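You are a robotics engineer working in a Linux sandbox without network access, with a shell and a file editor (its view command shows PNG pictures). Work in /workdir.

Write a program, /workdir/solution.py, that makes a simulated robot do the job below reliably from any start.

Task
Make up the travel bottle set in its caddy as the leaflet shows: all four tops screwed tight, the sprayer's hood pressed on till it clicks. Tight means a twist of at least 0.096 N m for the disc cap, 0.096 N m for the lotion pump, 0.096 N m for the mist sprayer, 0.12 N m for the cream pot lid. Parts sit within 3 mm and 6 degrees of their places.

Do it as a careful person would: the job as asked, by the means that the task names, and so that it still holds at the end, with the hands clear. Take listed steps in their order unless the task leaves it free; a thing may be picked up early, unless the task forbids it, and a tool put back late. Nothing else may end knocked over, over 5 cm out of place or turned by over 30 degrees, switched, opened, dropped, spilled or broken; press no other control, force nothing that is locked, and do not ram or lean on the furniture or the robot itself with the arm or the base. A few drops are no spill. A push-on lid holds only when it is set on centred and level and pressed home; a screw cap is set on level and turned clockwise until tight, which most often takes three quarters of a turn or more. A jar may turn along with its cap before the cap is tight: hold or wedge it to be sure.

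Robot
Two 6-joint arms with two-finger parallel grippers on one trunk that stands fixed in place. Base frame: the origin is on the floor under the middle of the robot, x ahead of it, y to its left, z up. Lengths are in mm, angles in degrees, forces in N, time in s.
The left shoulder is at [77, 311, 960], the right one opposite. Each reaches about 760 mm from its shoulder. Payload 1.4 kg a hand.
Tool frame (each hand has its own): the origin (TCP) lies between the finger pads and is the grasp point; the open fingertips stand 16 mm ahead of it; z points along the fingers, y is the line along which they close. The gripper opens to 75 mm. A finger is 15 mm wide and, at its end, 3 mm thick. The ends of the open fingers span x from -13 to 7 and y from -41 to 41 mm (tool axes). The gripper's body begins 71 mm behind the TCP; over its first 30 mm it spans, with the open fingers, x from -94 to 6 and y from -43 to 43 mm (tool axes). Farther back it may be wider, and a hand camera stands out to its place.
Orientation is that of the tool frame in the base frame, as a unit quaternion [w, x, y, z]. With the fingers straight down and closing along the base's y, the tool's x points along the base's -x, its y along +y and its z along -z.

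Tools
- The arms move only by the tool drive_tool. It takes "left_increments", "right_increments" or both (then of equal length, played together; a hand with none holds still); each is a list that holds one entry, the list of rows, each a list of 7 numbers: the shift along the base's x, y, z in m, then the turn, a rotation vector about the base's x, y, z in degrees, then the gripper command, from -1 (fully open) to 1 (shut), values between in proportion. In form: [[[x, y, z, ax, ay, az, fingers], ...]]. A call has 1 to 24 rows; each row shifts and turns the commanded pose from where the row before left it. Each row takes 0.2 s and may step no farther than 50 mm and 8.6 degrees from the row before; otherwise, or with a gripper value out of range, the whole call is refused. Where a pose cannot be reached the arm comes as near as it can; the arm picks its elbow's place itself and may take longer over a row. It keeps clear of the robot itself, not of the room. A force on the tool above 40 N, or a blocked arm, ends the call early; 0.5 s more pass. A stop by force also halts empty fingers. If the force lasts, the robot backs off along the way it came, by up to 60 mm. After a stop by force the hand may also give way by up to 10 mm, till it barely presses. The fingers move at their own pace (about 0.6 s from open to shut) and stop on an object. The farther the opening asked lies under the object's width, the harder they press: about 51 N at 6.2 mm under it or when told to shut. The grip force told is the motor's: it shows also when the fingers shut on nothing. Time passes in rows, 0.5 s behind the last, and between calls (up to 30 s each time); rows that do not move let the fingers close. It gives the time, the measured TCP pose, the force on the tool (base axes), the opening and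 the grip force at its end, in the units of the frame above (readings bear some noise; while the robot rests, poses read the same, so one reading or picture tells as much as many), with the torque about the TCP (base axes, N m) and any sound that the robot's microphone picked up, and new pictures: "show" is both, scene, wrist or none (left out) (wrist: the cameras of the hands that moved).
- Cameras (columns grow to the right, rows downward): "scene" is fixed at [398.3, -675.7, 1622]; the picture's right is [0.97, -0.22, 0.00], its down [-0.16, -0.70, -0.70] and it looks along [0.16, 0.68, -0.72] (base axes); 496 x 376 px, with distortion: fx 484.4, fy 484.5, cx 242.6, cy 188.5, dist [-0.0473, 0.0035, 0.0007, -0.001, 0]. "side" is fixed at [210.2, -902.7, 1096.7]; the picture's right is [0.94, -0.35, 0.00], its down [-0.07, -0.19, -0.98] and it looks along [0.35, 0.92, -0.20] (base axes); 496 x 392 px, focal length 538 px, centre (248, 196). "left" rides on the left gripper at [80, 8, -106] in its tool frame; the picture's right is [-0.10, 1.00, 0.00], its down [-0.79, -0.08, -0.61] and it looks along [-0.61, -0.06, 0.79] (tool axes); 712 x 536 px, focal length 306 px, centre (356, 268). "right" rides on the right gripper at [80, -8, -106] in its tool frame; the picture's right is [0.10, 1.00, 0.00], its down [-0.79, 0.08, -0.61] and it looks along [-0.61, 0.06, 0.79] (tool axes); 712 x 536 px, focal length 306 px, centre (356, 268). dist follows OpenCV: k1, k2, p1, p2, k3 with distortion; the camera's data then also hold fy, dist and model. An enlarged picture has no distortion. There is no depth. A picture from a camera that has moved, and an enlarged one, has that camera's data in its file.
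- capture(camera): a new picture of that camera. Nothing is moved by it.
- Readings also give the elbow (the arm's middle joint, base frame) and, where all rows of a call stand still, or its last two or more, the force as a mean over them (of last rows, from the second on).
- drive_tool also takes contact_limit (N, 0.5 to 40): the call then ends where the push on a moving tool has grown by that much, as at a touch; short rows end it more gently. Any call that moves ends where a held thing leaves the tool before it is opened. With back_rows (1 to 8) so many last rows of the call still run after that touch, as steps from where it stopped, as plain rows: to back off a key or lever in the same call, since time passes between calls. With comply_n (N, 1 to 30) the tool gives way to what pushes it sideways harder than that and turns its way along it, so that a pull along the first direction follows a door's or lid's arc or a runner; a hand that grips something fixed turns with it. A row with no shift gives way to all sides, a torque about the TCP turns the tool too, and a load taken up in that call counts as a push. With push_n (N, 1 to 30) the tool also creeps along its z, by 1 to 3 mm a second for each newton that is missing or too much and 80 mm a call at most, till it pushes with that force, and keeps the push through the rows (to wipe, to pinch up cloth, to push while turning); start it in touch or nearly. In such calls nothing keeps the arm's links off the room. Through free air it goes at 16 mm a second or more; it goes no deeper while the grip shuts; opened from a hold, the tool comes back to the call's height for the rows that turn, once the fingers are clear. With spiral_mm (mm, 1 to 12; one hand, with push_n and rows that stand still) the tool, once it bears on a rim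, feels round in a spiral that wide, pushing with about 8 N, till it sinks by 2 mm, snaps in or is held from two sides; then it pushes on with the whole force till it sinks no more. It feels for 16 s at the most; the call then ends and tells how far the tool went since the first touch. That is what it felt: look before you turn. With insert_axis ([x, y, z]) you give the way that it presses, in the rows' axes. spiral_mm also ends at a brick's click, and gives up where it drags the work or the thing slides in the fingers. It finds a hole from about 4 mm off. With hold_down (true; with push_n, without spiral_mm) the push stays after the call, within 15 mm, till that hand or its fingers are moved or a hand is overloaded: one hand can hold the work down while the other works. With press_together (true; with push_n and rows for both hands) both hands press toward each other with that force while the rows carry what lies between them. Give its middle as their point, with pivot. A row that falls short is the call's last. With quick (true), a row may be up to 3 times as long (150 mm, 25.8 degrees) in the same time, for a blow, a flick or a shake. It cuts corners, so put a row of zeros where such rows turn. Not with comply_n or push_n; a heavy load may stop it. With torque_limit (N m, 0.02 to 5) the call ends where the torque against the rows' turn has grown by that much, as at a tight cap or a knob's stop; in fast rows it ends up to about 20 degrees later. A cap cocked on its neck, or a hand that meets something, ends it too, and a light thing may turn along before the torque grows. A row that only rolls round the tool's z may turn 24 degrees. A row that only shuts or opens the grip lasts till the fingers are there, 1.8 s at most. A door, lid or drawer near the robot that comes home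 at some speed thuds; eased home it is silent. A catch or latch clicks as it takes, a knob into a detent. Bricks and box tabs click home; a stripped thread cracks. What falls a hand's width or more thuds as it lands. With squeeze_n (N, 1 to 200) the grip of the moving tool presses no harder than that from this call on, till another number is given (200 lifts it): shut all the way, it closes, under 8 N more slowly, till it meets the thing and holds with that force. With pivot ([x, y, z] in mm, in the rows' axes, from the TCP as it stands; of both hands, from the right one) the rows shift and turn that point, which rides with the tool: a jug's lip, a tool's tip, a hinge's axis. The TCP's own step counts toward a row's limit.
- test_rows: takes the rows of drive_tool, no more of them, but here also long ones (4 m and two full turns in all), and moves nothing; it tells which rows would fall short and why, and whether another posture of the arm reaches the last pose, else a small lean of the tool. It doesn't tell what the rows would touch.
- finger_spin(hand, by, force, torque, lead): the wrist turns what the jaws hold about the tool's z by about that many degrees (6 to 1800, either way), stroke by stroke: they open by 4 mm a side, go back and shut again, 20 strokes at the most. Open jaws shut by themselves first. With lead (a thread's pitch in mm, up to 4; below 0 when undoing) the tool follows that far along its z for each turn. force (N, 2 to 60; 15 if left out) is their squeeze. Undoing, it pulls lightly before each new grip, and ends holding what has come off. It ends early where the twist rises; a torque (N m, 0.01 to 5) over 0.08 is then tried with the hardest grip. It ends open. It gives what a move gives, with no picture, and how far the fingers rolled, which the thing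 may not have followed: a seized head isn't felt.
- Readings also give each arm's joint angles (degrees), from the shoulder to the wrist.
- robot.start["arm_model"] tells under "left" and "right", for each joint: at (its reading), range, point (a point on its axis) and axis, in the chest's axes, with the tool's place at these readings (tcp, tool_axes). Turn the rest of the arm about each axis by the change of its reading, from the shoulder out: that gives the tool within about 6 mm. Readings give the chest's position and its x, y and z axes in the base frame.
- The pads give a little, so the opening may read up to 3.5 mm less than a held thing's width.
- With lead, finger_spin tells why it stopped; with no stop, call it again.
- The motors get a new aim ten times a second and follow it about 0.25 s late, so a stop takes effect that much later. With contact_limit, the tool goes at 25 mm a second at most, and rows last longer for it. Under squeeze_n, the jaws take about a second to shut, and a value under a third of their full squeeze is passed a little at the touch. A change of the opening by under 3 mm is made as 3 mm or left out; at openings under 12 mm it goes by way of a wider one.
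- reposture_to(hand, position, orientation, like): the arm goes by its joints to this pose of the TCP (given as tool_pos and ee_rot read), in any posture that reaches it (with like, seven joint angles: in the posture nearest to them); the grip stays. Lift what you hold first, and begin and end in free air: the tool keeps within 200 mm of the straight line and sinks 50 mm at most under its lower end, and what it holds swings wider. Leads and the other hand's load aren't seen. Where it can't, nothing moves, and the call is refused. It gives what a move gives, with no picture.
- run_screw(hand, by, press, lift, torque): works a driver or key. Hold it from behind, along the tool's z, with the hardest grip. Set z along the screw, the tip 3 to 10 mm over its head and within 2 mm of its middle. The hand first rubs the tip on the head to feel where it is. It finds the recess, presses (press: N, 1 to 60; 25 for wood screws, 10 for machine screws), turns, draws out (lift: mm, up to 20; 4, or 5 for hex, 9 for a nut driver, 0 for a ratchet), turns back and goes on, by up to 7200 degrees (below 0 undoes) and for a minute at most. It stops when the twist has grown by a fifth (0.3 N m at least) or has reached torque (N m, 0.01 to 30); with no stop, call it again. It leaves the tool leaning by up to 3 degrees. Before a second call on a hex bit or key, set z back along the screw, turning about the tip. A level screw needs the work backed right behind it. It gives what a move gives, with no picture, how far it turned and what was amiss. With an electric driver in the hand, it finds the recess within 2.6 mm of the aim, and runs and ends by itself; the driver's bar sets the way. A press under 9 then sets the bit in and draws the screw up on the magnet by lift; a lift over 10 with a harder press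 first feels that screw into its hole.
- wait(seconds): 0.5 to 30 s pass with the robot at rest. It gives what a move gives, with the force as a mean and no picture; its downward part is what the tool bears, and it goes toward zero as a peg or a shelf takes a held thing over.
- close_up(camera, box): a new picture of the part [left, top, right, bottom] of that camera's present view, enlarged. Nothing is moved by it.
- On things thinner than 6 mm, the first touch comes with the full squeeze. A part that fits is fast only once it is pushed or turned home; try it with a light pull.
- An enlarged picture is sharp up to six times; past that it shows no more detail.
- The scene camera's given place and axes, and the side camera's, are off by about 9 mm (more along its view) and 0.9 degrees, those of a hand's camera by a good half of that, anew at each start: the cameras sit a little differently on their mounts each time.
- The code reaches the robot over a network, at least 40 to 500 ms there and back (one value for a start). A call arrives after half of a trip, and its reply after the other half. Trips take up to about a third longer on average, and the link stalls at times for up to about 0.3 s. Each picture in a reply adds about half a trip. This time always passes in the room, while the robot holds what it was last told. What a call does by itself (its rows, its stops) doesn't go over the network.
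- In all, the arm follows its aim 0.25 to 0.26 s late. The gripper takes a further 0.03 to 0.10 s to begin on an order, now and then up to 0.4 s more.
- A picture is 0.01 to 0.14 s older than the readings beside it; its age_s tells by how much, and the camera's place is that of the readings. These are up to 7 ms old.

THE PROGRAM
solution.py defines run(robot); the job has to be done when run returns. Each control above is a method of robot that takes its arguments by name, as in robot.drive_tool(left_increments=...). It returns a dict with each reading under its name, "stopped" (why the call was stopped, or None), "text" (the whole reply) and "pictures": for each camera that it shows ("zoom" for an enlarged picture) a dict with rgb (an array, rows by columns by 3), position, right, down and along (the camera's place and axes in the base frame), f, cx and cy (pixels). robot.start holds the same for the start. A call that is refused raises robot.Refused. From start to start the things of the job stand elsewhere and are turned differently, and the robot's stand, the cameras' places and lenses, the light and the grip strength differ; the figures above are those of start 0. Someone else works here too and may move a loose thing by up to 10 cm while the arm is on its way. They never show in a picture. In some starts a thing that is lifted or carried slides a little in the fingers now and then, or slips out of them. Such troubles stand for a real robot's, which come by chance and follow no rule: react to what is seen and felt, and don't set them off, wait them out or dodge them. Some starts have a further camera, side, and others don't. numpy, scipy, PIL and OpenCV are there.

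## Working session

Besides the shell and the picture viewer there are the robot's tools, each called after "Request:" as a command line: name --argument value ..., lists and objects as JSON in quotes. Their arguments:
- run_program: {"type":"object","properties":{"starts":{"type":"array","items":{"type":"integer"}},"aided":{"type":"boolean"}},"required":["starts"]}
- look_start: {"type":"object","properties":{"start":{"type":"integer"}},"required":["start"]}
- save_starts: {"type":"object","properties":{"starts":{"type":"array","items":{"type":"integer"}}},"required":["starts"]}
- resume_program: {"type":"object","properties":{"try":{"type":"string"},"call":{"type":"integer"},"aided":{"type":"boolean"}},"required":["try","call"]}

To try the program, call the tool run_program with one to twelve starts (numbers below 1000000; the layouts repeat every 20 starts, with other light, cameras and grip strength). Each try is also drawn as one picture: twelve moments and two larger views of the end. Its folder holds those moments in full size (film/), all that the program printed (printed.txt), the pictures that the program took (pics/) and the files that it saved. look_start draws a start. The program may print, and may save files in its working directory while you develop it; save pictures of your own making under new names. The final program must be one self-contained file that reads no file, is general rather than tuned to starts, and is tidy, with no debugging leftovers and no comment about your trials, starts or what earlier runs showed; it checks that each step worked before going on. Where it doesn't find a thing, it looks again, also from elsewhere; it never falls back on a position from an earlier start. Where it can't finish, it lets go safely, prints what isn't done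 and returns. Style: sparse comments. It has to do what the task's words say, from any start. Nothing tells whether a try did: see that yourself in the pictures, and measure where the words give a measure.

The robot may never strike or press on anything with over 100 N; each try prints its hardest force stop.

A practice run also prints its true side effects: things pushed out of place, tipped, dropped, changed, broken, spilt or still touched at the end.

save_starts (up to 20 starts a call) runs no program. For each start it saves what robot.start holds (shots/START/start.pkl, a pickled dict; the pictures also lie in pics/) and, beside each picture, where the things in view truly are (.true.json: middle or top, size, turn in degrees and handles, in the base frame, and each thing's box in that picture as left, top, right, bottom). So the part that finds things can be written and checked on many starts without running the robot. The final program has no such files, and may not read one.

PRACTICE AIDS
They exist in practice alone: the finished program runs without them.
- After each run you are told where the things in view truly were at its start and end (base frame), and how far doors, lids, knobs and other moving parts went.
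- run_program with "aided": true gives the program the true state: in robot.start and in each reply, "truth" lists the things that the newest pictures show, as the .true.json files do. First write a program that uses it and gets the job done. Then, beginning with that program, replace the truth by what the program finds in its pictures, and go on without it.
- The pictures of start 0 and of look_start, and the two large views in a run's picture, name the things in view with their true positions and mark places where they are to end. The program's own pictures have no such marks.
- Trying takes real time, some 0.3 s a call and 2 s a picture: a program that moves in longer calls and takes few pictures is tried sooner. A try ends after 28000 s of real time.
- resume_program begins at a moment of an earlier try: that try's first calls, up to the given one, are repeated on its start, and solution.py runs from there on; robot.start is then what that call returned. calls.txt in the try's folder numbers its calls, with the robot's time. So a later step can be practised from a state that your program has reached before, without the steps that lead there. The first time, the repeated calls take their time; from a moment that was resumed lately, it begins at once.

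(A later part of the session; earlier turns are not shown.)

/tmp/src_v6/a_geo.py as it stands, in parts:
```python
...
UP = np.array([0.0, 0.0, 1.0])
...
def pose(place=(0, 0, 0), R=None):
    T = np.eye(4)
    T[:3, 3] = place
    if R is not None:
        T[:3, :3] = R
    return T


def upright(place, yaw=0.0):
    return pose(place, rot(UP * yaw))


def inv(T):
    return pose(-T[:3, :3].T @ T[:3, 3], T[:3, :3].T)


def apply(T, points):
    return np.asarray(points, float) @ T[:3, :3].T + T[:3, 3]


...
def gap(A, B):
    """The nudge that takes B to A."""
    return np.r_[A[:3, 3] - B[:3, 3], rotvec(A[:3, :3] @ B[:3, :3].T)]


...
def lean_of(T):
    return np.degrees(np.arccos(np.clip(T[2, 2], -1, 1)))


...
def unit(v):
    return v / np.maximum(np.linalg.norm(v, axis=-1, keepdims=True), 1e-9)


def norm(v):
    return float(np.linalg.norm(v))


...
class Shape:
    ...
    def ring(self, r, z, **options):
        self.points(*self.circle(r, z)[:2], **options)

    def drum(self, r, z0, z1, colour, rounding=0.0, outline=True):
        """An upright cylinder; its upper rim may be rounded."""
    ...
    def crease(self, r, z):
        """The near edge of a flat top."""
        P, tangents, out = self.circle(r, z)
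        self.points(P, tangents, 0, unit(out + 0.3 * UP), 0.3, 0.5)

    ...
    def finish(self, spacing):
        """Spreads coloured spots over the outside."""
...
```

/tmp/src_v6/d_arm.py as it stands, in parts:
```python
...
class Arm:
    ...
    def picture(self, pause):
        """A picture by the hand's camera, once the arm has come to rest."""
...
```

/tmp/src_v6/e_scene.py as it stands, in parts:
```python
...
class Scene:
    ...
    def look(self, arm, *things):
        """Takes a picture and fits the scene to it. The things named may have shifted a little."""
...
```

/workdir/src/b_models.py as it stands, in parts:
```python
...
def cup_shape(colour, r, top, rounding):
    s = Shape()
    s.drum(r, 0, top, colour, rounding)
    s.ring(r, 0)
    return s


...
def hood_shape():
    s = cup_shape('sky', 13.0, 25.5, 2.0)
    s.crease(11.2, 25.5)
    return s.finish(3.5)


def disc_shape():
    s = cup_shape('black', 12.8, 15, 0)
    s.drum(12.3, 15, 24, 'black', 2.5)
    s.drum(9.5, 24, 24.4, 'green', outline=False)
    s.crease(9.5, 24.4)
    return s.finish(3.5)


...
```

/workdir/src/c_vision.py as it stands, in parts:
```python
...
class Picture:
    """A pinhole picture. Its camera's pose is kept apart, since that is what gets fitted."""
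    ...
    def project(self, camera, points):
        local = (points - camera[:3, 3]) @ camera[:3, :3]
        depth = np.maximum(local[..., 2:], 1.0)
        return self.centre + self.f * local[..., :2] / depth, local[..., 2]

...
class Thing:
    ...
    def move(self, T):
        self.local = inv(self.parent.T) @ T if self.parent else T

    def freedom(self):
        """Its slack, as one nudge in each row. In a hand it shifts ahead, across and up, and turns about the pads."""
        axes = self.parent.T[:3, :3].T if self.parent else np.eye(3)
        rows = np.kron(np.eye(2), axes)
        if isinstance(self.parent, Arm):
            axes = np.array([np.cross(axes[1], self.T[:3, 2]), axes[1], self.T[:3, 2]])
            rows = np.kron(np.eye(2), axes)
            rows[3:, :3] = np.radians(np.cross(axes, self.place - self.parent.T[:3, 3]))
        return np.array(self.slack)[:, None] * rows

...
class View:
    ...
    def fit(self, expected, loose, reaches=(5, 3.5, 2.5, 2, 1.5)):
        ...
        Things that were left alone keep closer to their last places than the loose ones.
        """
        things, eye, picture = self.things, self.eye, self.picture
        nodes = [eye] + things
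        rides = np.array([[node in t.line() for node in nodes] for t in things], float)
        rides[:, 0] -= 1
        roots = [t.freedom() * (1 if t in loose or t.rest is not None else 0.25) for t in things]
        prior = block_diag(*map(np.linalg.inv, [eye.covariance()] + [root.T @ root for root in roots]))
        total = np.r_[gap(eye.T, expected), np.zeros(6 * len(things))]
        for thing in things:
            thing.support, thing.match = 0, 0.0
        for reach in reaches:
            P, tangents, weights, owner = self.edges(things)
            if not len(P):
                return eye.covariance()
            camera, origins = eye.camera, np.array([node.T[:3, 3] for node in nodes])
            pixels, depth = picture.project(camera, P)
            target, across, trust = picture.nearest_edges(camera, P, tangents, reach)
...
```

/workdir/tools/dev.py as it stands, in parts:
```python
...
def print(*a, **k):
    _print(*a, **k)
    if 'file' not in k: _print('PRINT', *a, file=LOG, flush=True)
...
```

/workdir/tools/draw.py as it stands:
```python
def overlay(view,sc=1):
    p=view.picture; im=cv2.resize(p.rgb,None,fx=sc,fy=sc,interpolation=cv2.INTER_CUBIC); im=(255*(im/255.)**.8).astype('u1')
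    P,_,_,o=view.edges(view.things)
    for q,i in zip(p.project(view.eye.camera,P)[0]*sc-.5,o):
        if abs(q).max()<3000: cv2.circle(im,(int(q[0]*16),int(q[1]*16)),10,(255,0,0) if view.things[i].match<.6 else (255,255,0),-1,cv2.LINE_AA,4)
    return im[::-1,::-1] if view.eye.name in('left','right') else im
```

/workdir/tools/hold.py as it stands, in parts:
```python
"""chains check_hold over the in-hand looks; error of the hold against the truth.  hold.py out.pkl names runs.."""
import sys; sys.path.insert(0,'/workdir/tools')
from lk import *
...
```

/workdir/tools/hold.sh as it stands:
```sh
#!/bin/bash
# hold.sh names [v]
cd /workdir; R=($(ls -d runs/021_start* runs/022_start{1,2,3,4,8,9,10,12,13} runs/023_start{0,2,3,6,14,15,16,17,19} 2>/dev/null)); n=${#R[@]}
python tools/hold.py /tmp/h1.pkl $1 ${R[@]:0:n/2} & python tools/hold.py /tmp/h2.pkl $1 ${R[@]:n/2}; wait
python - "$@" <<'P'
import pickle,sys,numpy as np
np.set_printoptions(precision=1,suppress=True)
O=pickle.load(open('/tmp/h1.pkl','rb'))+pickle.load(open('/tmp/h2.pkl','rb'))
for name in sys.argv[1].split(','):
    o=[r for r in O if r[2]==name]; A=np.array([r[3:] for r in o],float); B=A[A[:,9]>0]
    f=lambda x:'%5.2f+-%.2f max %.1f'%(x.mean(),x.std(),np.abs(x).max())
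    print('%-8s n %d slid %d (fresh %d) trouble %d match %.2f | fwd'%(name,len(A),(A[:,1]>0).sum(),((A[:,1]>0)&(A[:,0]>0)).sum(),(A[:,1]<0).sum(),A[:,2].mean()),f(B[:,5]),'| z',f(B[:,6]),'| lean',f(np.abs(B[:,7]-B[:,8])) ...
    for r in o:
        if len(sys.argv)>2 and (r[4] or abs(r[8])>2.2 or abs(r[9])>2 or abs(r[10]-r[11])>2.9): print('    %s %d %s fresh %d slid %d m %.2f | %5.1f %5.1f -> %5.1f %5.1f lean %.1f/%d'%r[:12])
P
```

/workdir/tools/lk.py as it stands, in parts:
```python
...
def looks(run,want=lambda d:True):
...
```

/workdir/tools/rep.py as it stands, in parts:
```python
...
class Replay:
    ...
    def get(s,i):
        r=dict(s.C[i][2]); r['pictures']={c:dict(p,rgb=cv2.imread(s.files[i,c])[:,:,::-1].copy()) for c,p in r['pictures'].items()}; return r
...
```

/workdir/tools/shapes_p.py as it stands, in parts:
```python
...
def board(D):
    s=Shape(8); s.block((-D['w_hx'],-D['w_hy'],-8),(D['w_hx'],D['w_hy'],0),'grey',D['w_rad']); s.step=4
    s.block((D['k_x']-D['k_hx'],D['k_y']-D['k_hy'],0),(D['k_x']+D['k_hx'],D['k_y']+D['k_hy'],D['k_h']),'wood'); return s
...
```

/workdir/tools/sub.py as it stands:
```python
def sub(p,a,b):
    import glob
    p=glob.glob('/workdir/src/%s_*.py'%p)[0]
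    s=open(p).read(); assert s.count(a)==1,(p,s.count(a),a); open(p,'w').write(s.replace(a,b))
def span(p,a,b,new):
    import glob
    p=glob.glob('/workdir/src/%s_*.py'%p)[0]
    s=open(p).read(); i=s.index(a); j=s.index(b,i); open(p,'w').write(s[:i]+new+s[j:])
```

```bash
cd /workdir && python - <<'E'
import sys; sys.path.insert(0,'tools')
from lk import *
ims=[]
for run,ns in (('023_start17',(818,820)),('023_start16',(818,)),('022_start13',(785,788)),('022_start9',(964,))):
    for S,arm,named,truth,d,reset in looks(run,lambda d:d['n'] in ns):
        v=S.look(arm,*named); h=S.named['hood']
        B=pose((575,25,748))@inv(S.board.T); t=truth['hood']
        h.move(inv(B)@upright(np.array(t['centre'])-(0,0,12.75))); print(run,d['n'],t,arm.name,lean_of(arm.T),arm.opening)
        c=v.picture.project(arm.camera,apply(h.T,h.shape.middle)[None])[0][0].astype(int)
        o=overlay(v,6)[::-1,::-1]
        sl=np.s_[(c[1]-42)*6:(c[1]+42)*6,(c[0]-40)*6:(c[0]+40)*6]
        ims.append(o[sl][::-1,::-1])
cv2.imwrite('/tmp/m.png',np.vstack([np.hstack(ims[i:i+3]) for i in range(0,6,3)])[:,:,::-1])
E
```

```text
023_start17 818 {'name': 'sprayer hood', 'centre': [556.0, -184.0, 775.0], 'size': [26.0, 26.0, 26.0], 'yaw': -180.0, 'tilt': 0, 'foot_top_z': [762.0, 788.0]} right 130.4689237625441 25.7
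023_start17 820 {'name': 'sprayer hood', 'centre': [513.0, 47.0, 774.0], 'size': [26.0, 26.0, 26.0], 'yaw': 179.0, 'tilt': 5, 'foot_top_z': [760.0, 788.0]} right 125.90452161226476 25.7
023_start16 818 {'name': 'sprayer hood', 'centre': [555.0, -186.0, 774.0], 'size': [26.0, 26.0, 26.0], 'yaw': -180.0, 'tilt': 0, 'foot_top_z': [761.0, 787.0]} right 129.90048056523926 25.7
022_start13 785 {'name': 'sprayer hood', 'centre': [555.0, -185.0, 772.0], 'size': [26.0, 26.0, 26.0], 'yaw': -180.0, 'tilt': 0, 'foot_top_z': [759.0, 785.0]} left 130.29487963180276 25.3
022_start13 788 {'name': 'sprayer hood', 'centre': [653.0, 75.0, 894.0], 'size': [26.0, 26.0, 26.0], 'yaw': -109.0, 'tilt': 4, 'foot_top_z': [881.0, 908.0]} left 126.46892685755418 25.3
022_start9 964 {'name': 'sprayer hood', 'centre': [555.0, -185.0, 773.0], 'size': [26.0, 26.0, 26.0], 'yaw': 180.0, 'tilt': 0, 'foot_top_z': [760.0, 785.0]} right 129.93018334014155 25.6
```

View /tmp/m.png

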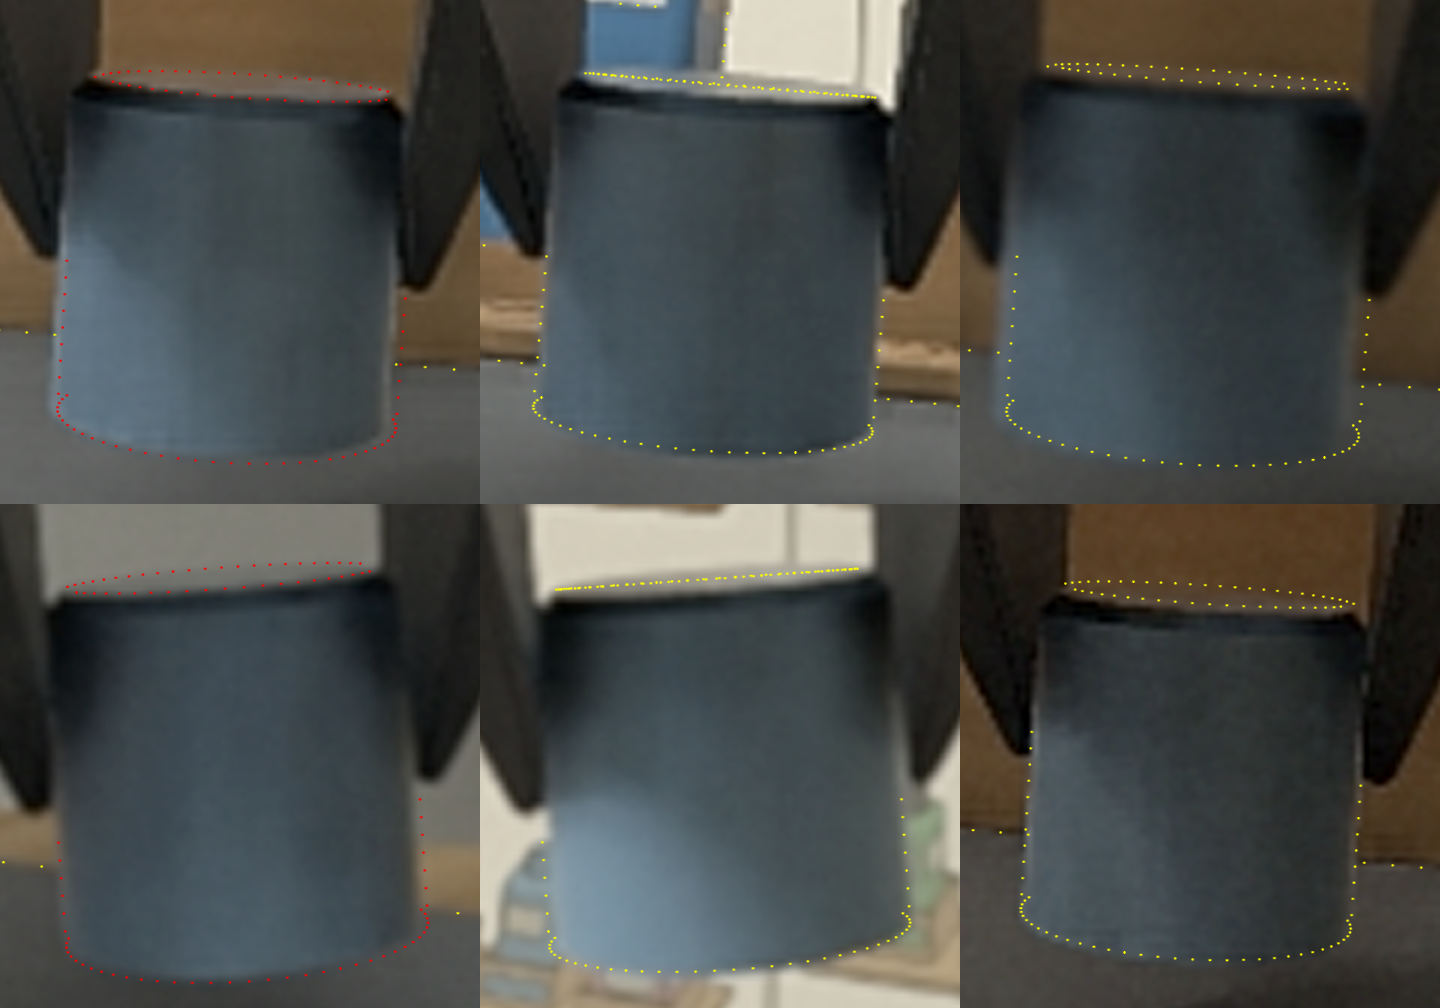

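```bash
cd /workdir && for v in "25.5,2.0,11.6,24.8" "25.2,1.6,11.6,24.7" "25.0,1.4,11.8,24.5" ; do IFS=, read a b c d <<< "$v"; python - <<E
import sys,re; sys.path.insert(0,'/workdir/tools')
from sub import *
span('b',"    s = cup_shape('sky'","    return s.finish(3.5)\n\n\ndef disc","    s = cup_shape('sky', 13.0, $a, $b)\n    s.crease($c, $d)\n")
E
echo $v; tools/hold.sh hood; done
```

```text
25.5,2.0,11.6,24.8
hood     n 98 slid 13 (fresh 7) trouble 0 match 0.71 | fwd -0.26+-1.82 max 7.3 | z -0.50+-0.67 max 1.9 | lean  0.97+-1.04 max 4.0
25.2,1.6,11.6,24.7
hood     n 98 slid 24 (fresh 18) trouble 0 match 0.74 | fwd -0.30+-1.57 max 4.5 | z -0.40+-0.67 max 2.0 | lean  1.46+-1.38 max 5.8
25.0,1.4,11.8,24.5
hood     n 98 slid 21 (fresh 14) trouble 0 match 0.75 | fwd -0.57+-1.97 max 4.0 | z -0.48+-0.75 max 2.1 | lean  1.33+-1.52 max 6.1
```

```bash
cd /workdir && grep -n "def hood_shape" -A5 src/b_models.py && diff <(cat /tmp/src_v6/*.py) <(cat src/*.py) | head -150
```

```text
89:def hood_shape():
90-    s = cup_shape('sky', 13.0, 25.0, 1.4)
91-    s.crease(11.8, 24.5)
92-    return s.finish(3.5)
93-
94-
329c329,331
<     return cup_shape('sky', 13.0, 25.5, 2.0).finish(3.5)
---
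>     s = cup_shape('sky', 13.0, 25.0, 1.4)
>     s.crease(11.8, 24.5)
>     return s.finish(3.5)
511c513
< SLIPPED = (5, 0.4, 5, 1, 12, 1)
---
> SLIPPED = (1.2, 0.4, 5, 1, 10, 1)
553,554c555,562
<         """Its slack, as one nudge in each row."""
<         return np.array(self.slack)[:, None] * np.kron(np.eye(2), self.parent.T[:3, :3].T if self.parent else np.eye(3))
---
>         """Its slack, as one nudge in each row. In a hand it shifts ahead, across and up, and turns about the pads."""
>         axes = self.parent.T[:3, :3].T if self.parent else np.eye(3)
>         rows = np.kron(np.eye(2), axes)
>         if isinstance(self.parent, Arm):
>             axes = np.array([np.cross(axes[1], self.T[:3, 2]), axes[1], self.T[:3, 2]])
>             rows = np.kron(np.eye(2), axes)
>             rows[3:, :3] = np.radians(np.cross(axes, self.place - self.parent.T[:3, 3]))
>         return np.array(self.slack)[:, None] * rows
623a632,633
>         if len(self.things) < len(self.all) and things[0] is self.all[0]:
>             keep = keep[(owner[keep] > 0) | self.bare(P[keep])]
625a636,644
>     def bare(self, points):
>         """Whether the board shows just inside these points of its edge; things not yet found may hide it."""
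>         T, bare = self.all[0].T, True
>         for margin in (8, 14):
>             inner = np.clip(apply(inv(T), points), np.r_[margin - np.array(BOARD[:2]), 0], np.r_[np.array(BOARD[:2]) - margin, 0])
>             tones = self.picture.tones[self.picture.index(self.picture.project(self.eye.camera, apply(T, inner))[0])]
>             bare &= np.abs(tones[:, :2] - self.picture.white[:2]).sum(1) < 0.3
>         return bare
> 
736c755
<         root, middle = reach * thing.freedom(), apply(T, thing.shape.middle) if thing.slack[4] > 1 else T[:3, 3]
---
>         root, origin = reach * thing.freedom(), T[:3, 3]
741c760
<         colours, edges = self.evidence(thing), self.edge_merit(P[::every], tangents[::every], middle)
---
>         colours, edges = self.evidence(thing), self.edge_merit(P[::every], tangents[::every], origin)
745c764
<             gain = colours(scatter(T[None, :3, 3], middle, nudges)[:, 0], rot(nudges[:, 3:]) @ T[:3, :3])[0]
---
>             gain = colours(origin + nudges[:, :3], rot(nudges[:, 3:]) @ T[:3, :3])[0]
748,749c767
<         d = draw @ root
<         return merit, shifted(turn_about(middle, d[3:]) @ T, d[:3])
---
>         return merit, nudged(T, draw @ root)
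1293c1311
<         """Finds each camera's seat on its hand, and the board."""
---
>         """Finds each camera's seat on its hand, the board, and what one hand sees on it."""
1303c1321
<                 return
---
>                 return self.find_missing(self.overview(self.left, LOOKOUTS[0]))
1308,1309c1326,1328
<     def overview(self, lookouts):
<         """Views of the whole board, by both hands."""
---
>     def overview(self, arm, lookouts):
>         """Views of the whole board by one hand."""
>         self.make_way(arm)
1311,1316c1330,1333
<         for arm in sorted(self.arms, key=lambda arm: abs(arm.T[1, 3])):
<             self.make_way(arm)
<             for x, y, z, heading, tilt in lookouts:
<                 place = apply(self.board.T, (x, y * arm.sign, z))
<                 self.travel(arm, self.raised(arm, pose(place, hand_turn(heading * arm.sign, tilt)), 150), False)
<                 views.append(self.look(arm).freeze())
---
>         for x, y, z, heading, tilt in lookouts:
>             place = apply(self.board.T, (x, y * arm.sign, z))
>             self.travel(arm, self.raised(arm, pose(place, hand_turn(heading * arm.sign, tilt)), 150), False)
>             views.append(self.look(arm).freeze())
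1332a1350,1356
>     def find_missing(self, views):
>         for thing in self.things[1:]:
>             if thing.local is None and (thing.name not in TUBED or self.block.known):
>                 if self.search(views, thing) and thing.name == 'pump':
>                     self.find_nozzle(views)
>         self.review(views)
> 
1337,1342c1361,1362
<             views += self.overview(lookouts)
<             self.review(views)
<             for thing in self.things[1:]:
<                 if thing.local is None and (thing.name not in TUBED or self.block.known):
<                     if self.search(views, thing) and thing.name == 'pump':
<                         self.find_nozzle(views)
---
>             for arm in sorted(self.arms, key=lambda arm: abs(arm.T[1, 3])):
>                 views += self.overview(arm, lookouts)
1343a1364
>             self.find_missing(views)
```

```bash
cd /workdir && for v in "11.6,24.8,0.2,25.2" "11.4,25.0,0.2,25.3" "11.6,24.6,0.2,25.2"; do IFS=, read a b c d <<< "$v"; python - <<E
import sys,re; sys.path.insert(0,'/workdir/tools')
from sub import *
span('b',"def hood_shape","def disc_shape",'''def hood_shape():
    s = cup_shape('sky', 13.0, 23.5, 0)
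    s.drum(13.0, 23.5, 25.5, 'sky', 1.9, outline=False)
    s.ring(11.8, $d, facing=UP, cosine=$c, weight=0.5)  # seen flatly, the glossy top looks like what is behind it
    s.crease($a, $b)
    return s.finish(3.5)


''')
E
echo $v; tools/hold.sh hood; done
```

```text
11.6,24.8,0.2,25.2
hood     n 98 slid 18 (fresh 7) trouble 0 match 0.68 | fwd -0.57+-2.33 max 4.7 | z -0.17+-0.83 max 1.9 | lean  1.06+-1.03 max 3.9
11.4,25.0,0.2,25.3
hood     n 98 slid 6 (fresh 4) trouble 0 match 0.72 | fwd -0.48+-1.79 max 3.9 | z -0.33+-0.80 max 1.9 | lean  0.75+-1.03 max 4.6
11.6,24.6,0.2,25.2
hood     n 98 slid 27 (fresh 18) trouble 0 match 0.74 | fwd -0.44+-2.15 max 4.2 | z -0.14+-0.66 max 1.5 | lean  1.08+-1.00 max 3.9
```

```bash
cd /workdir && cat > /tmp/hd.py <<'E'
import sys; sys.path.insert(0,'/workdir/tools')
from lk import *
R=sorted(glob.glob('/workdir/runs/02[23]_start*')); out=[]
for run in R:
    run=os.path.basename(run)
    if run in('023_start18',): continue
    for S,arm,named,truth,d,reset in looks(run,lambda d:d['arms'][d['arm']]['held']=='hood' or d['named']==['hood']):
        t=truth.get('hood')
        if not t or t['tilt']>0: continue
        pic=S.robot.get(d['n']+1)['pictures'][arm.name]; arm.picture=lambda pause=0:Picture(pic)
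        h=S.named['hood']; v=S.look(arm,*named); B=pose((575,25,748))@inv(S.board.T); c=np.array(t['centre'])-(0,0,12.75)
        if not arm.held and abs(c[2]-748)<1: c[2]=748
        T=inv(B)@upright(c); cam=arm.camera; eye=cam[:3,3]; u=unit((eye-T[:3,3])*(1,1,0)); s=np.cross(UP,u)
        if norm(eye-T[:3,3])>170: continue
        # scan the near side from below to above: edge heights as if on radius 13 (bottom) / 11.5 (top)
        def scan(r,zs):
            prof=0
            for a in np.radians([-20,-10,0,10,20]):
                P=T[:3,3]+r*(np.cos(a)*u+np.sin(a)*s)+zs[:,None]*UP; q=(v.picture.project(cam,P)[0]-.5).astype('f4')
                prof=prof+cv2.remap(v.picture.smooth,q[None,:,0],q[None,:,1],cv2.INTER_LINEAR)[0]/5
            return np.linalg.norm(np.gradient(prof,zs,axis=0),axis=1)
        z0=np.arange(-2.5,2.5,.05); z1=np.arange(22,28,.05); g0=scan(13,z0); g1=scan(11.5,z1)
        el=np.degrees(np.arctan2(eye[2]-T[2,3]-25,norm((eye-T[:3,3])[:2])))
        print(run[-11:],d['n'],'held' if arm.held else 'free','elev %.0f bottom %.2f (%.0f) crease %.2f (%.0f) diff %.2f'%(el,z0[g0.argmax()],g0.max(),z1[g1.argmax()],g1.max(),z1[g1.argmax()]-z0[g0.argmax()]))
E
python /tmp/hd.py 2>&1 | tail -70
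```

```text
022_start1 824 free elev 2 bottom -0.00 (18) crease 25.35 (127) diff 25.35
022_start10 753 free elev 2 bottom -0.05 (22) crease 25.45 (69) diff 25.50
022_start10 789 free elev 1 bottom -0.20 (45) crease 25.35 (154) diff 25.55
022_start10 795 held elev 2 bottom 0.10 (13) crease 25.40 (182) diff 25.30
022_start10 800 held elev 2 bottom -0.75 (108) crease 24.95 (213) diff 25.70
022_start11 916 free elev 2 bottom -0.00 (18) crease 25.20 (43) diff 25.20
022_start11 925 held elev 2 bottom 0.10 (47) crease 25.40 (52) diff 25.30
022_start12 854 free elev 3 bottom -0.10 (14) crease 25.40 (82) diff 25.50
022_start12 862 held elev 3 bottom 0.20 (14) crease 25.55 (82) diff 25.35
022_start12 886 free elev 3 bottom 0.10 (20) crease 25.35 (165) diff 25.25
022_start12 893 held elev 4 bottom 0.25 (137) crease 25.80 (172) diff 25.55
022_start13 778 free elev 3 bottom 0.20 (20) crease 25.10 (144) diff 24.90
022_start13 785 held elev 4 bottom 0.35 (44) crease 25.55 (104) diff 25.20
022_start4 749 free elev 3 bottom -0.10 (17) crease 25.35 (80) diff 25.45
022_start4 779 free elev 3 bottom 0.30 (16) crease 25.50 (121) diff 25.20
022_start4 784 held elev 4 bottom 0.45 (26) crease 25.90 (140) diff 25.45
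022_start4 786 held elev 4 bottom -0.40 (125) crease 24.85 (131) diff 25.25
022_start4 789 held elev 4 bottom -0.65 (100) crease 25.15 (136) diff 25.80
022_start7 811 free elev 1 bottom 0.20 (26) crease 25.40 (111) diff 25.20
022_start7 819 held elev 2 bottom 0.40 (16) crease 25.30 (82) diff 24.90
022_start7 821 held elev 1 bottom -0.15 (39) crease 25.25 (165) diff 25.40
022_start7 844 free elev 1 bottom -2.15 (16) crease 25.20 (122) diff 27.35
022_start7 851 held elev 2 bottom -0.10 (52) crease 25.35 (183) diff 25.45
022_start7 856 held elev 2 bottom -0.60 (123) crease 25.00 (185) diff 25.60
022_start8 810 free elev -0 bottom 0.40 (15) crease 25.20 (39) diff 24.80
022_start8 815 held elev 1 bottom -0.15 (12) crease 25.20 (70) diff 25.35
022_start8 820 held elev 1 bottom 0.05 (42) crease 25.65 (160) diff 25.60
022_start8 840 free elev 2 bottom -0.35 (10) crease 25.30 (111) diff 25.65
022_start8 847 held elev 2 bottom 0.55 (18) crease 25.95 (168) diff 25.40
022_start9 960 free elev 3 bottom 0.10 (14) crease 25.40 (82) diff 25.30
022_start9 964 held elev 4 bottom -0.40 (18) crease 25.00 (64) diff 25.40
022_start9 988 free elev 2 bottom 0.10 (15) crease 25.35 (149) diff 25.25
023_start0 801 free elev -0 bottom 0.15 (8) crease 25.20 (146) diff 25.05
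023_start0 809 held elev -2 bottom -0.30 (17) crease 24.90 (168) diff 25.20
023_start0 812 held elev -2 bottom 0.25 (90) crease 25.25 (212) diff 25.00
023_start14 780 free elev 3 bottom 0.15 (18) crease 25.20 (117) diff 25.05
023_start14 787 held elev 4 bottom 0.05 (39) crease 25.20 (99) diff 25.15
023_start15 814 free elev 3 bottom 0.10 (11) crease 25.45 (73) diff 25.35
023_start15 820 held elev 3 bottom -0.00 (12) crease 25.35 (94) diff 25.35
023_start15 845 free elev 1 bottom -2.40 (10) crease 25.15 (95) diff 27.55
023_start15 850 held elev 2 bottom 0.60 (22) crease 25.70 (112) diff 25.10
023_start15 852 held elev 1 bottom -0.85 (84) crease 24.65 (144) diff 25.50
023_start15 855 held elev 2 bottom -2.05 (84) crease 25.50 (156) diff 27.55
023_start16 814 free elev 2 bottom -0.05 (12) crease 25.10 (57) diff 25.15
023_start16 818 held elev 3 bottom 0.05 (11) crease 25.20 (62) diff 25.15
023_start16 847 free elev 2 bottom 0.30 (17) crease 25.55 (205) diff 25.25
023_start16 853 held elev 3 bottom -0.20 (50) crease 25.00 (227) diff 25.20
023_start17 814 free elev 3 bottom 0.05 (26) crease 25.45 (104) diff 25.40
023_start17 818 held elev 5 bottom 0.40 (15) crease 25.65 (90) diff 25.25
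023_start17 846 free elev 1 bottom 0.05 (13) crease 25.15 (63) diff 25.10
023_start17 855 held elev 1 bottom -0.30 (37) crease 24.90 (112) diff 25.20
023_start19 815 free elev 2 bottom 0.10 (17) crease 25.40 (81) diff 25.30
023_start19 819 held elev 1 bottom 0.10 (15) crease 25.20 (97) diff 25.10
023_start19 843 free elev 1 bottom -0.05 (20) crease 25.30 (97) diff 25.35
023_start19 849 held elev 2 bottom 0.30 (12) crease 25.80 (147) diff 25.50
023_start2 840 free elev 3 bottom 0.10 (26) crease 25.35 (186) diff 25.25
023_start2 845 held elev 2 bottom 0.35 (22) crease 25.50 (198) diff 25.15
023_start3 797 free elev 1 bottom 0.05 (18) crease 25.30 (85) diff 25.25
023_start3 802 held elev 1 bottom -0.10 (11) crease 25.25 (80) diff 25.35
023_start3 804 held elev 1 bottom -0.35 (10) crease 25.20 (156) diff 25.55
023_start3 829 free elev -0 bottom -1.75 (13) crease 25.40 (67) diff 27.15
023_start6 791 free elev 3 bottom 0.10 (20) crease 25.40 (149) diff 25.30
```

```bash
cd /workdir && python - <<E
import sys,re; sys.path.insert(0,'/workdir/tools')
from sub import *
span('b',"def hood_shape","def disc_shape",'''def hood_shape():
    s = cup_shape('sky', 13.0, 23.5, 0)
    s.drum(13.0, 23.5, 25.4, 'sky', 1.6, outline=False)
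    s.ring(11.5, 25.3, facing=UP, cosine=0.2)  # seen flatly, the glossy top looks like what is behind it
    s.crease(11.5, 25.3)
    return s.finish(3.5)


''')
E
tools/hold.sh hood v
```

```text
hood     n 98 slid 9 (fresh 6) trouble 0 match 0.83 | fwd -0.30+-1.39 max 4.7 | z -0.38+-0.78 max 1.9 | lean  0.78+-1.06 max 4.6
    021_start0 1109 hood fresh 1 slid 0 m 0.60 |   4.4  -1.1 ->   4.4  -1.1 lean 0.1/0
    021_start0 1111 hood fresh 0 slid 0 m 0.59 |   4.7  -1.1 ->   4.7  -1.1 lean 0.7/1
    021_start0 1114 hood fresh 0 slid 1 m 0.55 |   3.5  -0.5 ->   2.7   0.2 lean 1.7/1
    021_start8 730 hood fresh 1 slid 0 m 0.46 |   2.3  -1.5 ->   2.3  -1.5 lean 0.4/1
    022_start1 846 hood fresh 1 slid 1 m 0.44 |  -5.3  -0.5 ->  -0.2   0.7 lean 3.1/2
    022_start1 849 hood fresh 0 slid 0 m 0.89 |  -2.2   0.4 ->  -2.2   0.4 lean 6.3/2
    022_start1 852 hood fresh 0 slid 0 m 0.88 |  -2.4   1.0 ->  -2.4   1.0 lean 6.6/2
    022_start13 790 hood fresh 0 slid 1 m 0.78 |  -2.4  -0.6 ->  -1.3   0.1 lean 6.4/4
    022_start4 753 hood fresh 1 slid 1 m 0.23 |  -1.3  -2.7 ->   0.6  -0.2 lean 1.5/1
    023_start14 787 hood fresh 1 slid 1 m 0.67 |  -0.5  -0.4 ->   0.6   0.3 lean 2.6/0
    023_start14 792 hood fresh 0 slid 0 m 0.96 |  -1.8   0.4 ->  -1.8   0.4 lean 5.4/2
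    023_start2 845 hood fresh 1 slid 1 m 0.22 |  -1.5  -3.9 ->   0.2   0.3 lean 1.1/0
    023_start3 838 hood fresh 1 slid 1 m 0.61 |   2.7  -0.6 ->   0.4  -0.4 lean 2.3/1
    023_start6 801 hood fresh 1 slid 1 m 0.35 |  -1.9  -1.4 ->   0.7  -0.1 lean 2.1/2
    023_start6 807 hood fresh 0 slid 0 m 0.96 |  -2.3   0.1 ->  -2.3   0.1 lean 4.9/3
    023_start6 824 hood fresh 0 slid 0 m 0.88 |  -2.4  -0.2 ->  -2.4  -0.2 lean 4.6/5
    023_start6 848 hood fresh 0 slid 1 m 0.60 |  -3.0   0.1 ->  -1.5   0.5 lean 9.1/8
```

```bash
cd /workdir && tools/hold.sh green,orange,blue,pot,disc,pump,sprayer,lid > /tmp/base_hold.txt; cat /tmp/base_hold.txt; python - <<E
import sys,re; sys.path.insert(0,'/workdir/tools')
from sub import *
sub('c','''        total = np.r_[gap(eye.T, expected), np.zeros(6 * len(things))]
''','''        total = np.concatenate([gap(eye.T, expected)] + [t.stray() for t in things])
''')
sub('c','''    def freedom(self):''','''    def stray(self):
        """The nudge that has taken it from where it has to be."""
        return np.zeros(6) if self.rest is None else gap(self.T, self.parent.T @ self.rest)

    def freedom(self):''')
sub('c',"SLIPPED = (1.2, 0.4, 5, 1, 10, 1)","SLIPPED = (1.2, 0.4, 5, 1, 6, 1)")
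E
tools/hold.sh hood,green,orange,blue,pot,disc,pump,sprayer,lid v
```

```text
green    n 69 slid 1 (fresh 0) trouble 0 match 0.85 | fwd  0.15+-0.61 max 1.9 | z -0.37+-0.42 max 1.2 | lean  0.35+-0.23 max 1.2
orange   n 77 slid 8 (fresh 3) trouble 0 match 0.85 | fwd -0.14+-0.54 max 1.3 | z -0.17+-0.44 max 1.7 | lean  0.45+-0.34 max 1.7
blue     n 66 slid 2 (fresh 2) trouble 0 match 0.87 | fwd  0.11+-0.40 max 1.0 | z -0.30+-0.44 max 1.4 | lean  0.36+-0.31 max 1.7
pot      n 69 slid 0 (fresh 0) trouble 0 match 0.87 | fwd  0.64+-0.58 max 2.1 | z -0.27+-0.42 max 1.5 | lean  0.32+-0.18 max 0.7
disc     n 71 slid 2 (fresh 1) trouble 0 match 0.95 | fwd -0.38+-0.96 max 2.3 | z -0.25+-0.53 max 1.4 | lean  0.46+-0.40 max 2.1
pump     n 88 slid 1 (fresh 1) trouble 0 match 0.85 | fwd  2.08+-0.99 max 4.8 | z -1.79+-0.44 max 2.9 | lean  0.38+-0.21 max 0.9
sprayer  n 121 slid 6 (fresh 2) trouble 0 match 0.80 | fwd  0.10+-1.11 max 4.0 | z -1.33+-0.61 max 2.9 | lean  0.54+-0.49 max 2.4
lid      n 54 slid 0 (fresh 0) trouble 0 match 0.90 | fwd  0.32+-0.70 max 1.9 | z -0.67+-0.72 max 2.1 | lean  0.30+-0.17 max 0.8
Still running in the background as job /tmp/bash_jobs.1000/9401cd18b110 (pid 9675).
```

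```bash
tail -n +9 /tmp/bash_jobs.1000/9401cd18b110/stdout | awk '!/pump fresh . slid 0/' | cut -c1-150; cat /tmp/bash_jobs.1000/9401cd18b110/stderr | tail -3
```

```text
hood     n 98 slid 8 (fresh 6) trouble 0 match 0.82 | fwd -0.54+-1.85 max 4.8 | z -0.32+-0.87 max 1.9 | lean  1.04+-1.64 max 7.8
    021_start0 1109 hood fresh 1 slid 0 m 0.60 |   4.4  -1.1 ->   4.4  -1.1 lean 0.1/0
    021_start0 1111 hood fresh 0 slid 0 m 0.59 |   4.7  -1.1 ->   4.7  -1.1 lean 0.7/1
    021_start0 1114 hood fresh 0 slid 0 m 0.55 |   3.5  -0.5 ->   3.5  -0.5 lean 0.6/1
    021_start8 730 hood fresh 1 slid 0 m 0.46 |   2.3  -1.5 ->   2.3  -1.5 lean 0.4/1
    022_start1 846 hood fresh 1 slid 1 m 0.44 |  -5.3  -0.5 ->  -2.5   1.6 lean 6.3/2
    022_start1 849 hood fresh 0 slid 0 m 0.82 |  -4.6   1.2 ->  -4.6   1.2 lean 9.6/2
    022_start1 852 hood fresh 0 slid 0 m 0.78 |  -4.8   1.8 ->  -4.8   1.8 lean 9.8/2
    022_start13 790 hood fresh 0 slid 1 m 0.78 |  -2.4  -0.6 ->  -1.4   0.1 lean 6.3/4
    022_start4 753 hood fresh 1 slid 1 m 0.23 |  -1.3  -2.7 ->  -0.4   0.0 lean 2.4/1
    023_start14 787 hood fresh 1 slid 1 m 0.67 |  -0.5  -0.4 ->   0.5   0.3 lean 2.6/0
    023_start14 792 hood fresh 0 slid 0 m 0.94 |  -1.9   0.4 ->  -1.9   0.4 lean 5.4/2
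    023_start2 845 hood fresh 1 slid 1 m 0.22 |  -1.5  -3.9 ->  -0.6   0.6 lean 2.2/0
    023_start2 850 hood fresh 0 slid 0 m 1.00 |  -2.7   1.1 ->  -2.7   1.1 lean 2.2/1
    023_start3 838 hood fresh 1 slid 1 m 0.61 |   2.7  -0.6 ->   0.8  -0.6 lean 2.7/1
    023_start6 801 hood fresh 1 slid 1 m 0.35 |  -1.9  -1.4 ->  -0.5   0.4 lean 2.3/2
    023_start6 804 hood fresh 0 slid 0 m 0.82 |  -3.3   0.8 ->  -3.3   0.8 lean 5.2/2
    023_start6 807 hood fresh 0 slid 0 m 0.91 |  -3.6   0.4 ->  -3.6   0.4 lean 6.0/3
    023_start6 824 hood fresh 0 slid 0 m 0.84 |  -3.6   0.2 ->  -3.6   0.2 lean 5.8/5
    023_start6 827 hood fresh 0 slid 0 m 0.94 |  -3.0   0.4 ->  -3.0   0.4 lean 4.3/3
    023_start6 830 hood fresh 0 slid 0 m 0.94 |  -2.7   0.0 ->  -2.7   0.0 lean 4.7/4
    023_start6 848 hood fresh 0 slid 1 m 0.54 |  -4.2   0.5 ->  -1.5   0.4 lean 8.9/8
green    n 69 slid 1 (fresh 0) trouble 0 match 0.85 | fwd  0.15+-0.61 max 1.9 | z -0.37+-0.42 max 1.2 | lean  0.35+-0.23 max 1.2
    022_start9 62 green fresh 0 slid 1 m 0.58 |  -0.4   3.5 ->   0.1   0.1 lean 3.2/2
    023_start15 44 green fresh 1 slid 0 m 0.82 |   2.3   0.1 ->   2.3   0.1 lean 0.2/0
orange   n 77 slid 8 (fresh 3) trouble 0 match 0.86 | fwd -0.13+-0.52 max 1.3 | z -0.20+-0.36 max 0.9 | lean  0.43+-0.31 max 1.3
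    021_start6 70 orange fresh 0 slid 1 m 0.50 |  -0.9   5.0 ->  -0.3  -0.0 lean 6.0/7
    021_start8 95 orange fresh 0 slid 1 m 0.63 |   0.0   2.8 ->  -0.9  -0.2 lean 1.0/0
    022_start12 91 orange fresh 1 slid 1 m 0.58 |   0.5   3.0 ->   1.2   0.3 lean 5.2/4
    022_start9 101 orange fresh 1 slid 1 m 0.57 |   0.5   2.0 ->   0.5  -0.3 lean 2.4/3
    022_start9 129 orange fresh 0 slid 1 m 0.57 |  -0.5   2.6 ->  -0.4   0.2 lean 0.6/0
    023_start0 77 orange fresh 1 slid 1 m 0.61 |   0.3   2.1 ->   0.4  -0.0 lean 3.6/4
    023_start0 79 orange fresh 0 slid 1 m 0.72 |  -1.2   1.7 ->  -0.6  -0.1 lean 1.6/2
    023_start6 74 orange fresh 0 slid 1 m 0.66 |  -0.8   3.6 ->   1.1   0.2 lean 6.2/5
blue     n 66 slid 2 (fresh 2) trouble 0 match 0.87 | fwd  0.12+-0.40 max 1.0 | z -0.30+-0.44 max 1.4 | lean  0.36+-0.30 max 1.7
    021_start8 133 blue fresh 1 slid 1 m 0.47 |  -1.3   4.4 ->   0.3  -0.1 lean 8.1/7
    023_start6 113 blue fresh 1 slid 1 m 0.54 |  -0.2   4.7 ->   0.1  -0.6 lean 6.3/7
pot      n 69 slid 0 (fresh 0) trouble 0 match 0.87 | fwd  0.64+-0.58 max 2.1 | z -0.27+-0.42 max 1.5 | lean  0.32+-0.18 max 0.7
disc     n 71 slid 2 (fresh 1) trouble 0 match 0.95 | fwd -0.39+-0.95 max 2.3 | z -0.25+-0.53 max 1.4 | lean  0.46+-0.40 max 2.1
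    021_start5 205 disc fresh 0 slid 0 m 1.00 |  -2.3  -0.0 ->  -2.3  -0.0 lean 0.1/0
    023_start0 188 disc fresh 0 slid 1 m 0.79 |  -0.1   0.2 ->   1.1  -0.5 lean 2.1/0
    023_start6 179 disc fresh 1 slid 1 m 0.56 |  -3.1  -0.4 ->  -1.9   0.0 lean 2.6/1
pump     n 88 slid 1 (fresh 1) trouble 0 match 0.85 | fwd  2.08+-1.00 max 4.8 | z -1.79+-0.44 max 2.9 | lean  0.36+-0.20 max 0.9
    023_start14 366 pump fresh 1 slid 1 m 0.45 |   1.4  -4.2 ->   2.8  -1.3 lean 1.7/0
sprayer  n 121 slid 8 (fresh 2) trouble 0 match 0.80 | fwd  0.72+-1.82 max 5.8 | z -1.17+-0.71 max 2.9 | lean  0.80+-0.92 max 4.0
    021_start0 620 sprayer fresh 0 slid 1 m 0.65 |   0.6  -2.1 ->   4.9  -0.1 lean 4.4/1
    021_start0 623 sprayer fresh 0 slid 0 m 0.80 |   5.1   0.3 ->   5.1   0.3 lean 3.9/2
    021_start0 634 sprayer fresh 0 slid 0 m 0.84 |   5.0  -0.7 ->   5.0  -0.7 lean 4.3/1
    021_start0 674 sprayer fresh 0 slid 1 m 0.70 |   0.6  -0.7 ->   1.3  -0.5 lean 1.7/2
    021_start0 722 sprayer fresh 0 slid 1 m 0.58 |   1.6  -1.6 ->   1.9  -1.0 lean 0.4/0
    021_start0 750 sprayer fresh 0 slid 0 m 0.51 |   0.7  -2.0 ->   0.7  -2.0 lean 5.3/4
    021_start0 762 sprayer fresh 0 slid 1 m 0.59 |   1.5  -1.2 ->   5.8   0.1 lean 1.5/5
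    021_start0 765 sprayer fresh 0 slid 0 m 0.79 |   5.6  -0.3 ->   5.6  -0.3 lean 1.6/5
    021_start0 768 sprayer fresh 0 slid 0 m 0.74 |   5.4   0.5 ->   5.4   0.5 lean 4.1/2
    021_start0 771 sprayer fresh 0 slid 0 m 0.77 |   5.7  -0.0 ->   5.7  -0.0 lean 4.5/2
    021_start0 779 sprayer fresh 0 slid 0 m 0.73 |   5.4  -0.1 ->   5.4  -0.1 lean 4.3/1
    021_start0 811 sprayer fresh 1 slid 1 m 0.42 |   0.1   4.8 ->   1.5  -0.6 lean 3.3/4
    021_start0 850 sprayer fresh 1 slid 1 m 0.38 |  -0.8  -3.4 ->  -0.0  -0.3 lean 1.5/2
    021_start5 558 sprayer fresh 0 slid 1 m 0.80 |  -1.1  -1.5 ->   1.0  -0.1 lean 3.1/1
    021_start5 568 sprayer fresh 0 slid 0 m 0.89 |   1.6  -0.3 ->   1.6  -0.3 lean 4.0/0
    021_start5 571 sprayer fresh 0 slid 0 m 0.92 |   3.1   0.4 ->   3.1   0.4 lean 3.0/1
    021_start5 625 sprayer fresh 1 slid 0 m 0.85 |  -0.4  -2.6 ->  -0.4  -2.6 lean 0.3/0
    021_start5 627 sprayer fresh 0 slid 0 m 0.82 |  -0.3  -2.1 ->  -0.3  -2.1 lean 0.9/1
    021_start5 630 sprayer fresh 0 slid 0 m 0.87 |  -0.2  -2.9 ->  -0.2  -2.9 lean 0.2/0
    021_start6 630 sprayer fresh 0 slid 0 m 0.88 |   3.3  -1.6 ->   3.3  -1.6 lean 0.7/1
    021_start6 633 sprayer fresh 0 slid 0 m 0.87 |   4.0  -1.4 ->   4.0  -1.4 lean 0.1/0
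    021_start6 644 sprayer fresh 0 slid 0 m 0.89 |   2.5  -1.0 ->   2.5  -1.0 lean 0.2/0
    021_start8 541 sprayer fresh 0 slid 0 m 0.69 |   3.4  -1.6 ->   3.4  -1.6 lean 0.9/1
    021_start8 543 sprayer fresh 0 slid 0 m 0.71 |   3.5  -2.6 ->   3.5  -2.6 lean 1.7/2
    021_start8 551 sprayer fresh 0 slid 1 m 0.73 |   1.3  -1.8 ->   2.3  -0.2 lean 1.5/2
    022_start1 587 sprayer fresh 1 slid 0 m 0.84 |  -0.9  -2.6 ->  -0.9  -2.6 lean 0.4/0
    022_start1 592 sprayer fresh 0 slid 0 m 0.91 |  -0.8  -2.2 ->  -0.8  -2.2 lean 0.3/0
    022_start10 553 sprayer fresh 1 slid 0 m 0.84 |  -1.0  -2.0 ->  -1.0  -2.0 lean 0.2/0
    022_start13 568 sprayer fresh 0 slid 0 m 0.82 |   0.0  -2.1 ->   0.0  -2.1 lean 0.8/0
    022_start4 548 sprayer fresh 0 slid 0 m 0.86 |  -0.4  -2.1 ->  -0.4  -2.1 lean 0.1/0
    022_start9 704 sprayer fresh 1 slid 0 m 0.84 |  -0.2  -2.1 ->  -0.2  -2.1 lean 0.2/0
    023_start14 573 sprayer fresh 0 slid 0 m 0.89 |  -0.0  -2.2 ->  -0.0  -2.2 lean 0.6/1
    023_start3 599 sprayer fresh 1 slid 0 m 0.78 |  -0.6  -2.1 ->  -0.6  -2.1 lean 0.4/0
    023_start3 601 sprayer fresh 0 slid 0 m 0.94 |  -1.3  -2.0 ->  -1.3  -2.0 lean 0.1/0
lid      n 54 slid 0 (fresh 0) trouble 0 match 0.90 | fwd  0.32+-0.70 max 2.0 | z -0.67+-0.72 max 2.1 | lean  0.30+-0.18 max 0.8
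    022_start1 921 lid fresh 0 slid 0 m 0.50 |  -0.5  -2.1 ->  -0.5  -2.1 lean 0.7/1
    022_start12 941 lid fresh 0 slid 0 m 0.97 |  -0.9  -2.0 ->  -0.9  -2.0 lean 0.5/1
```

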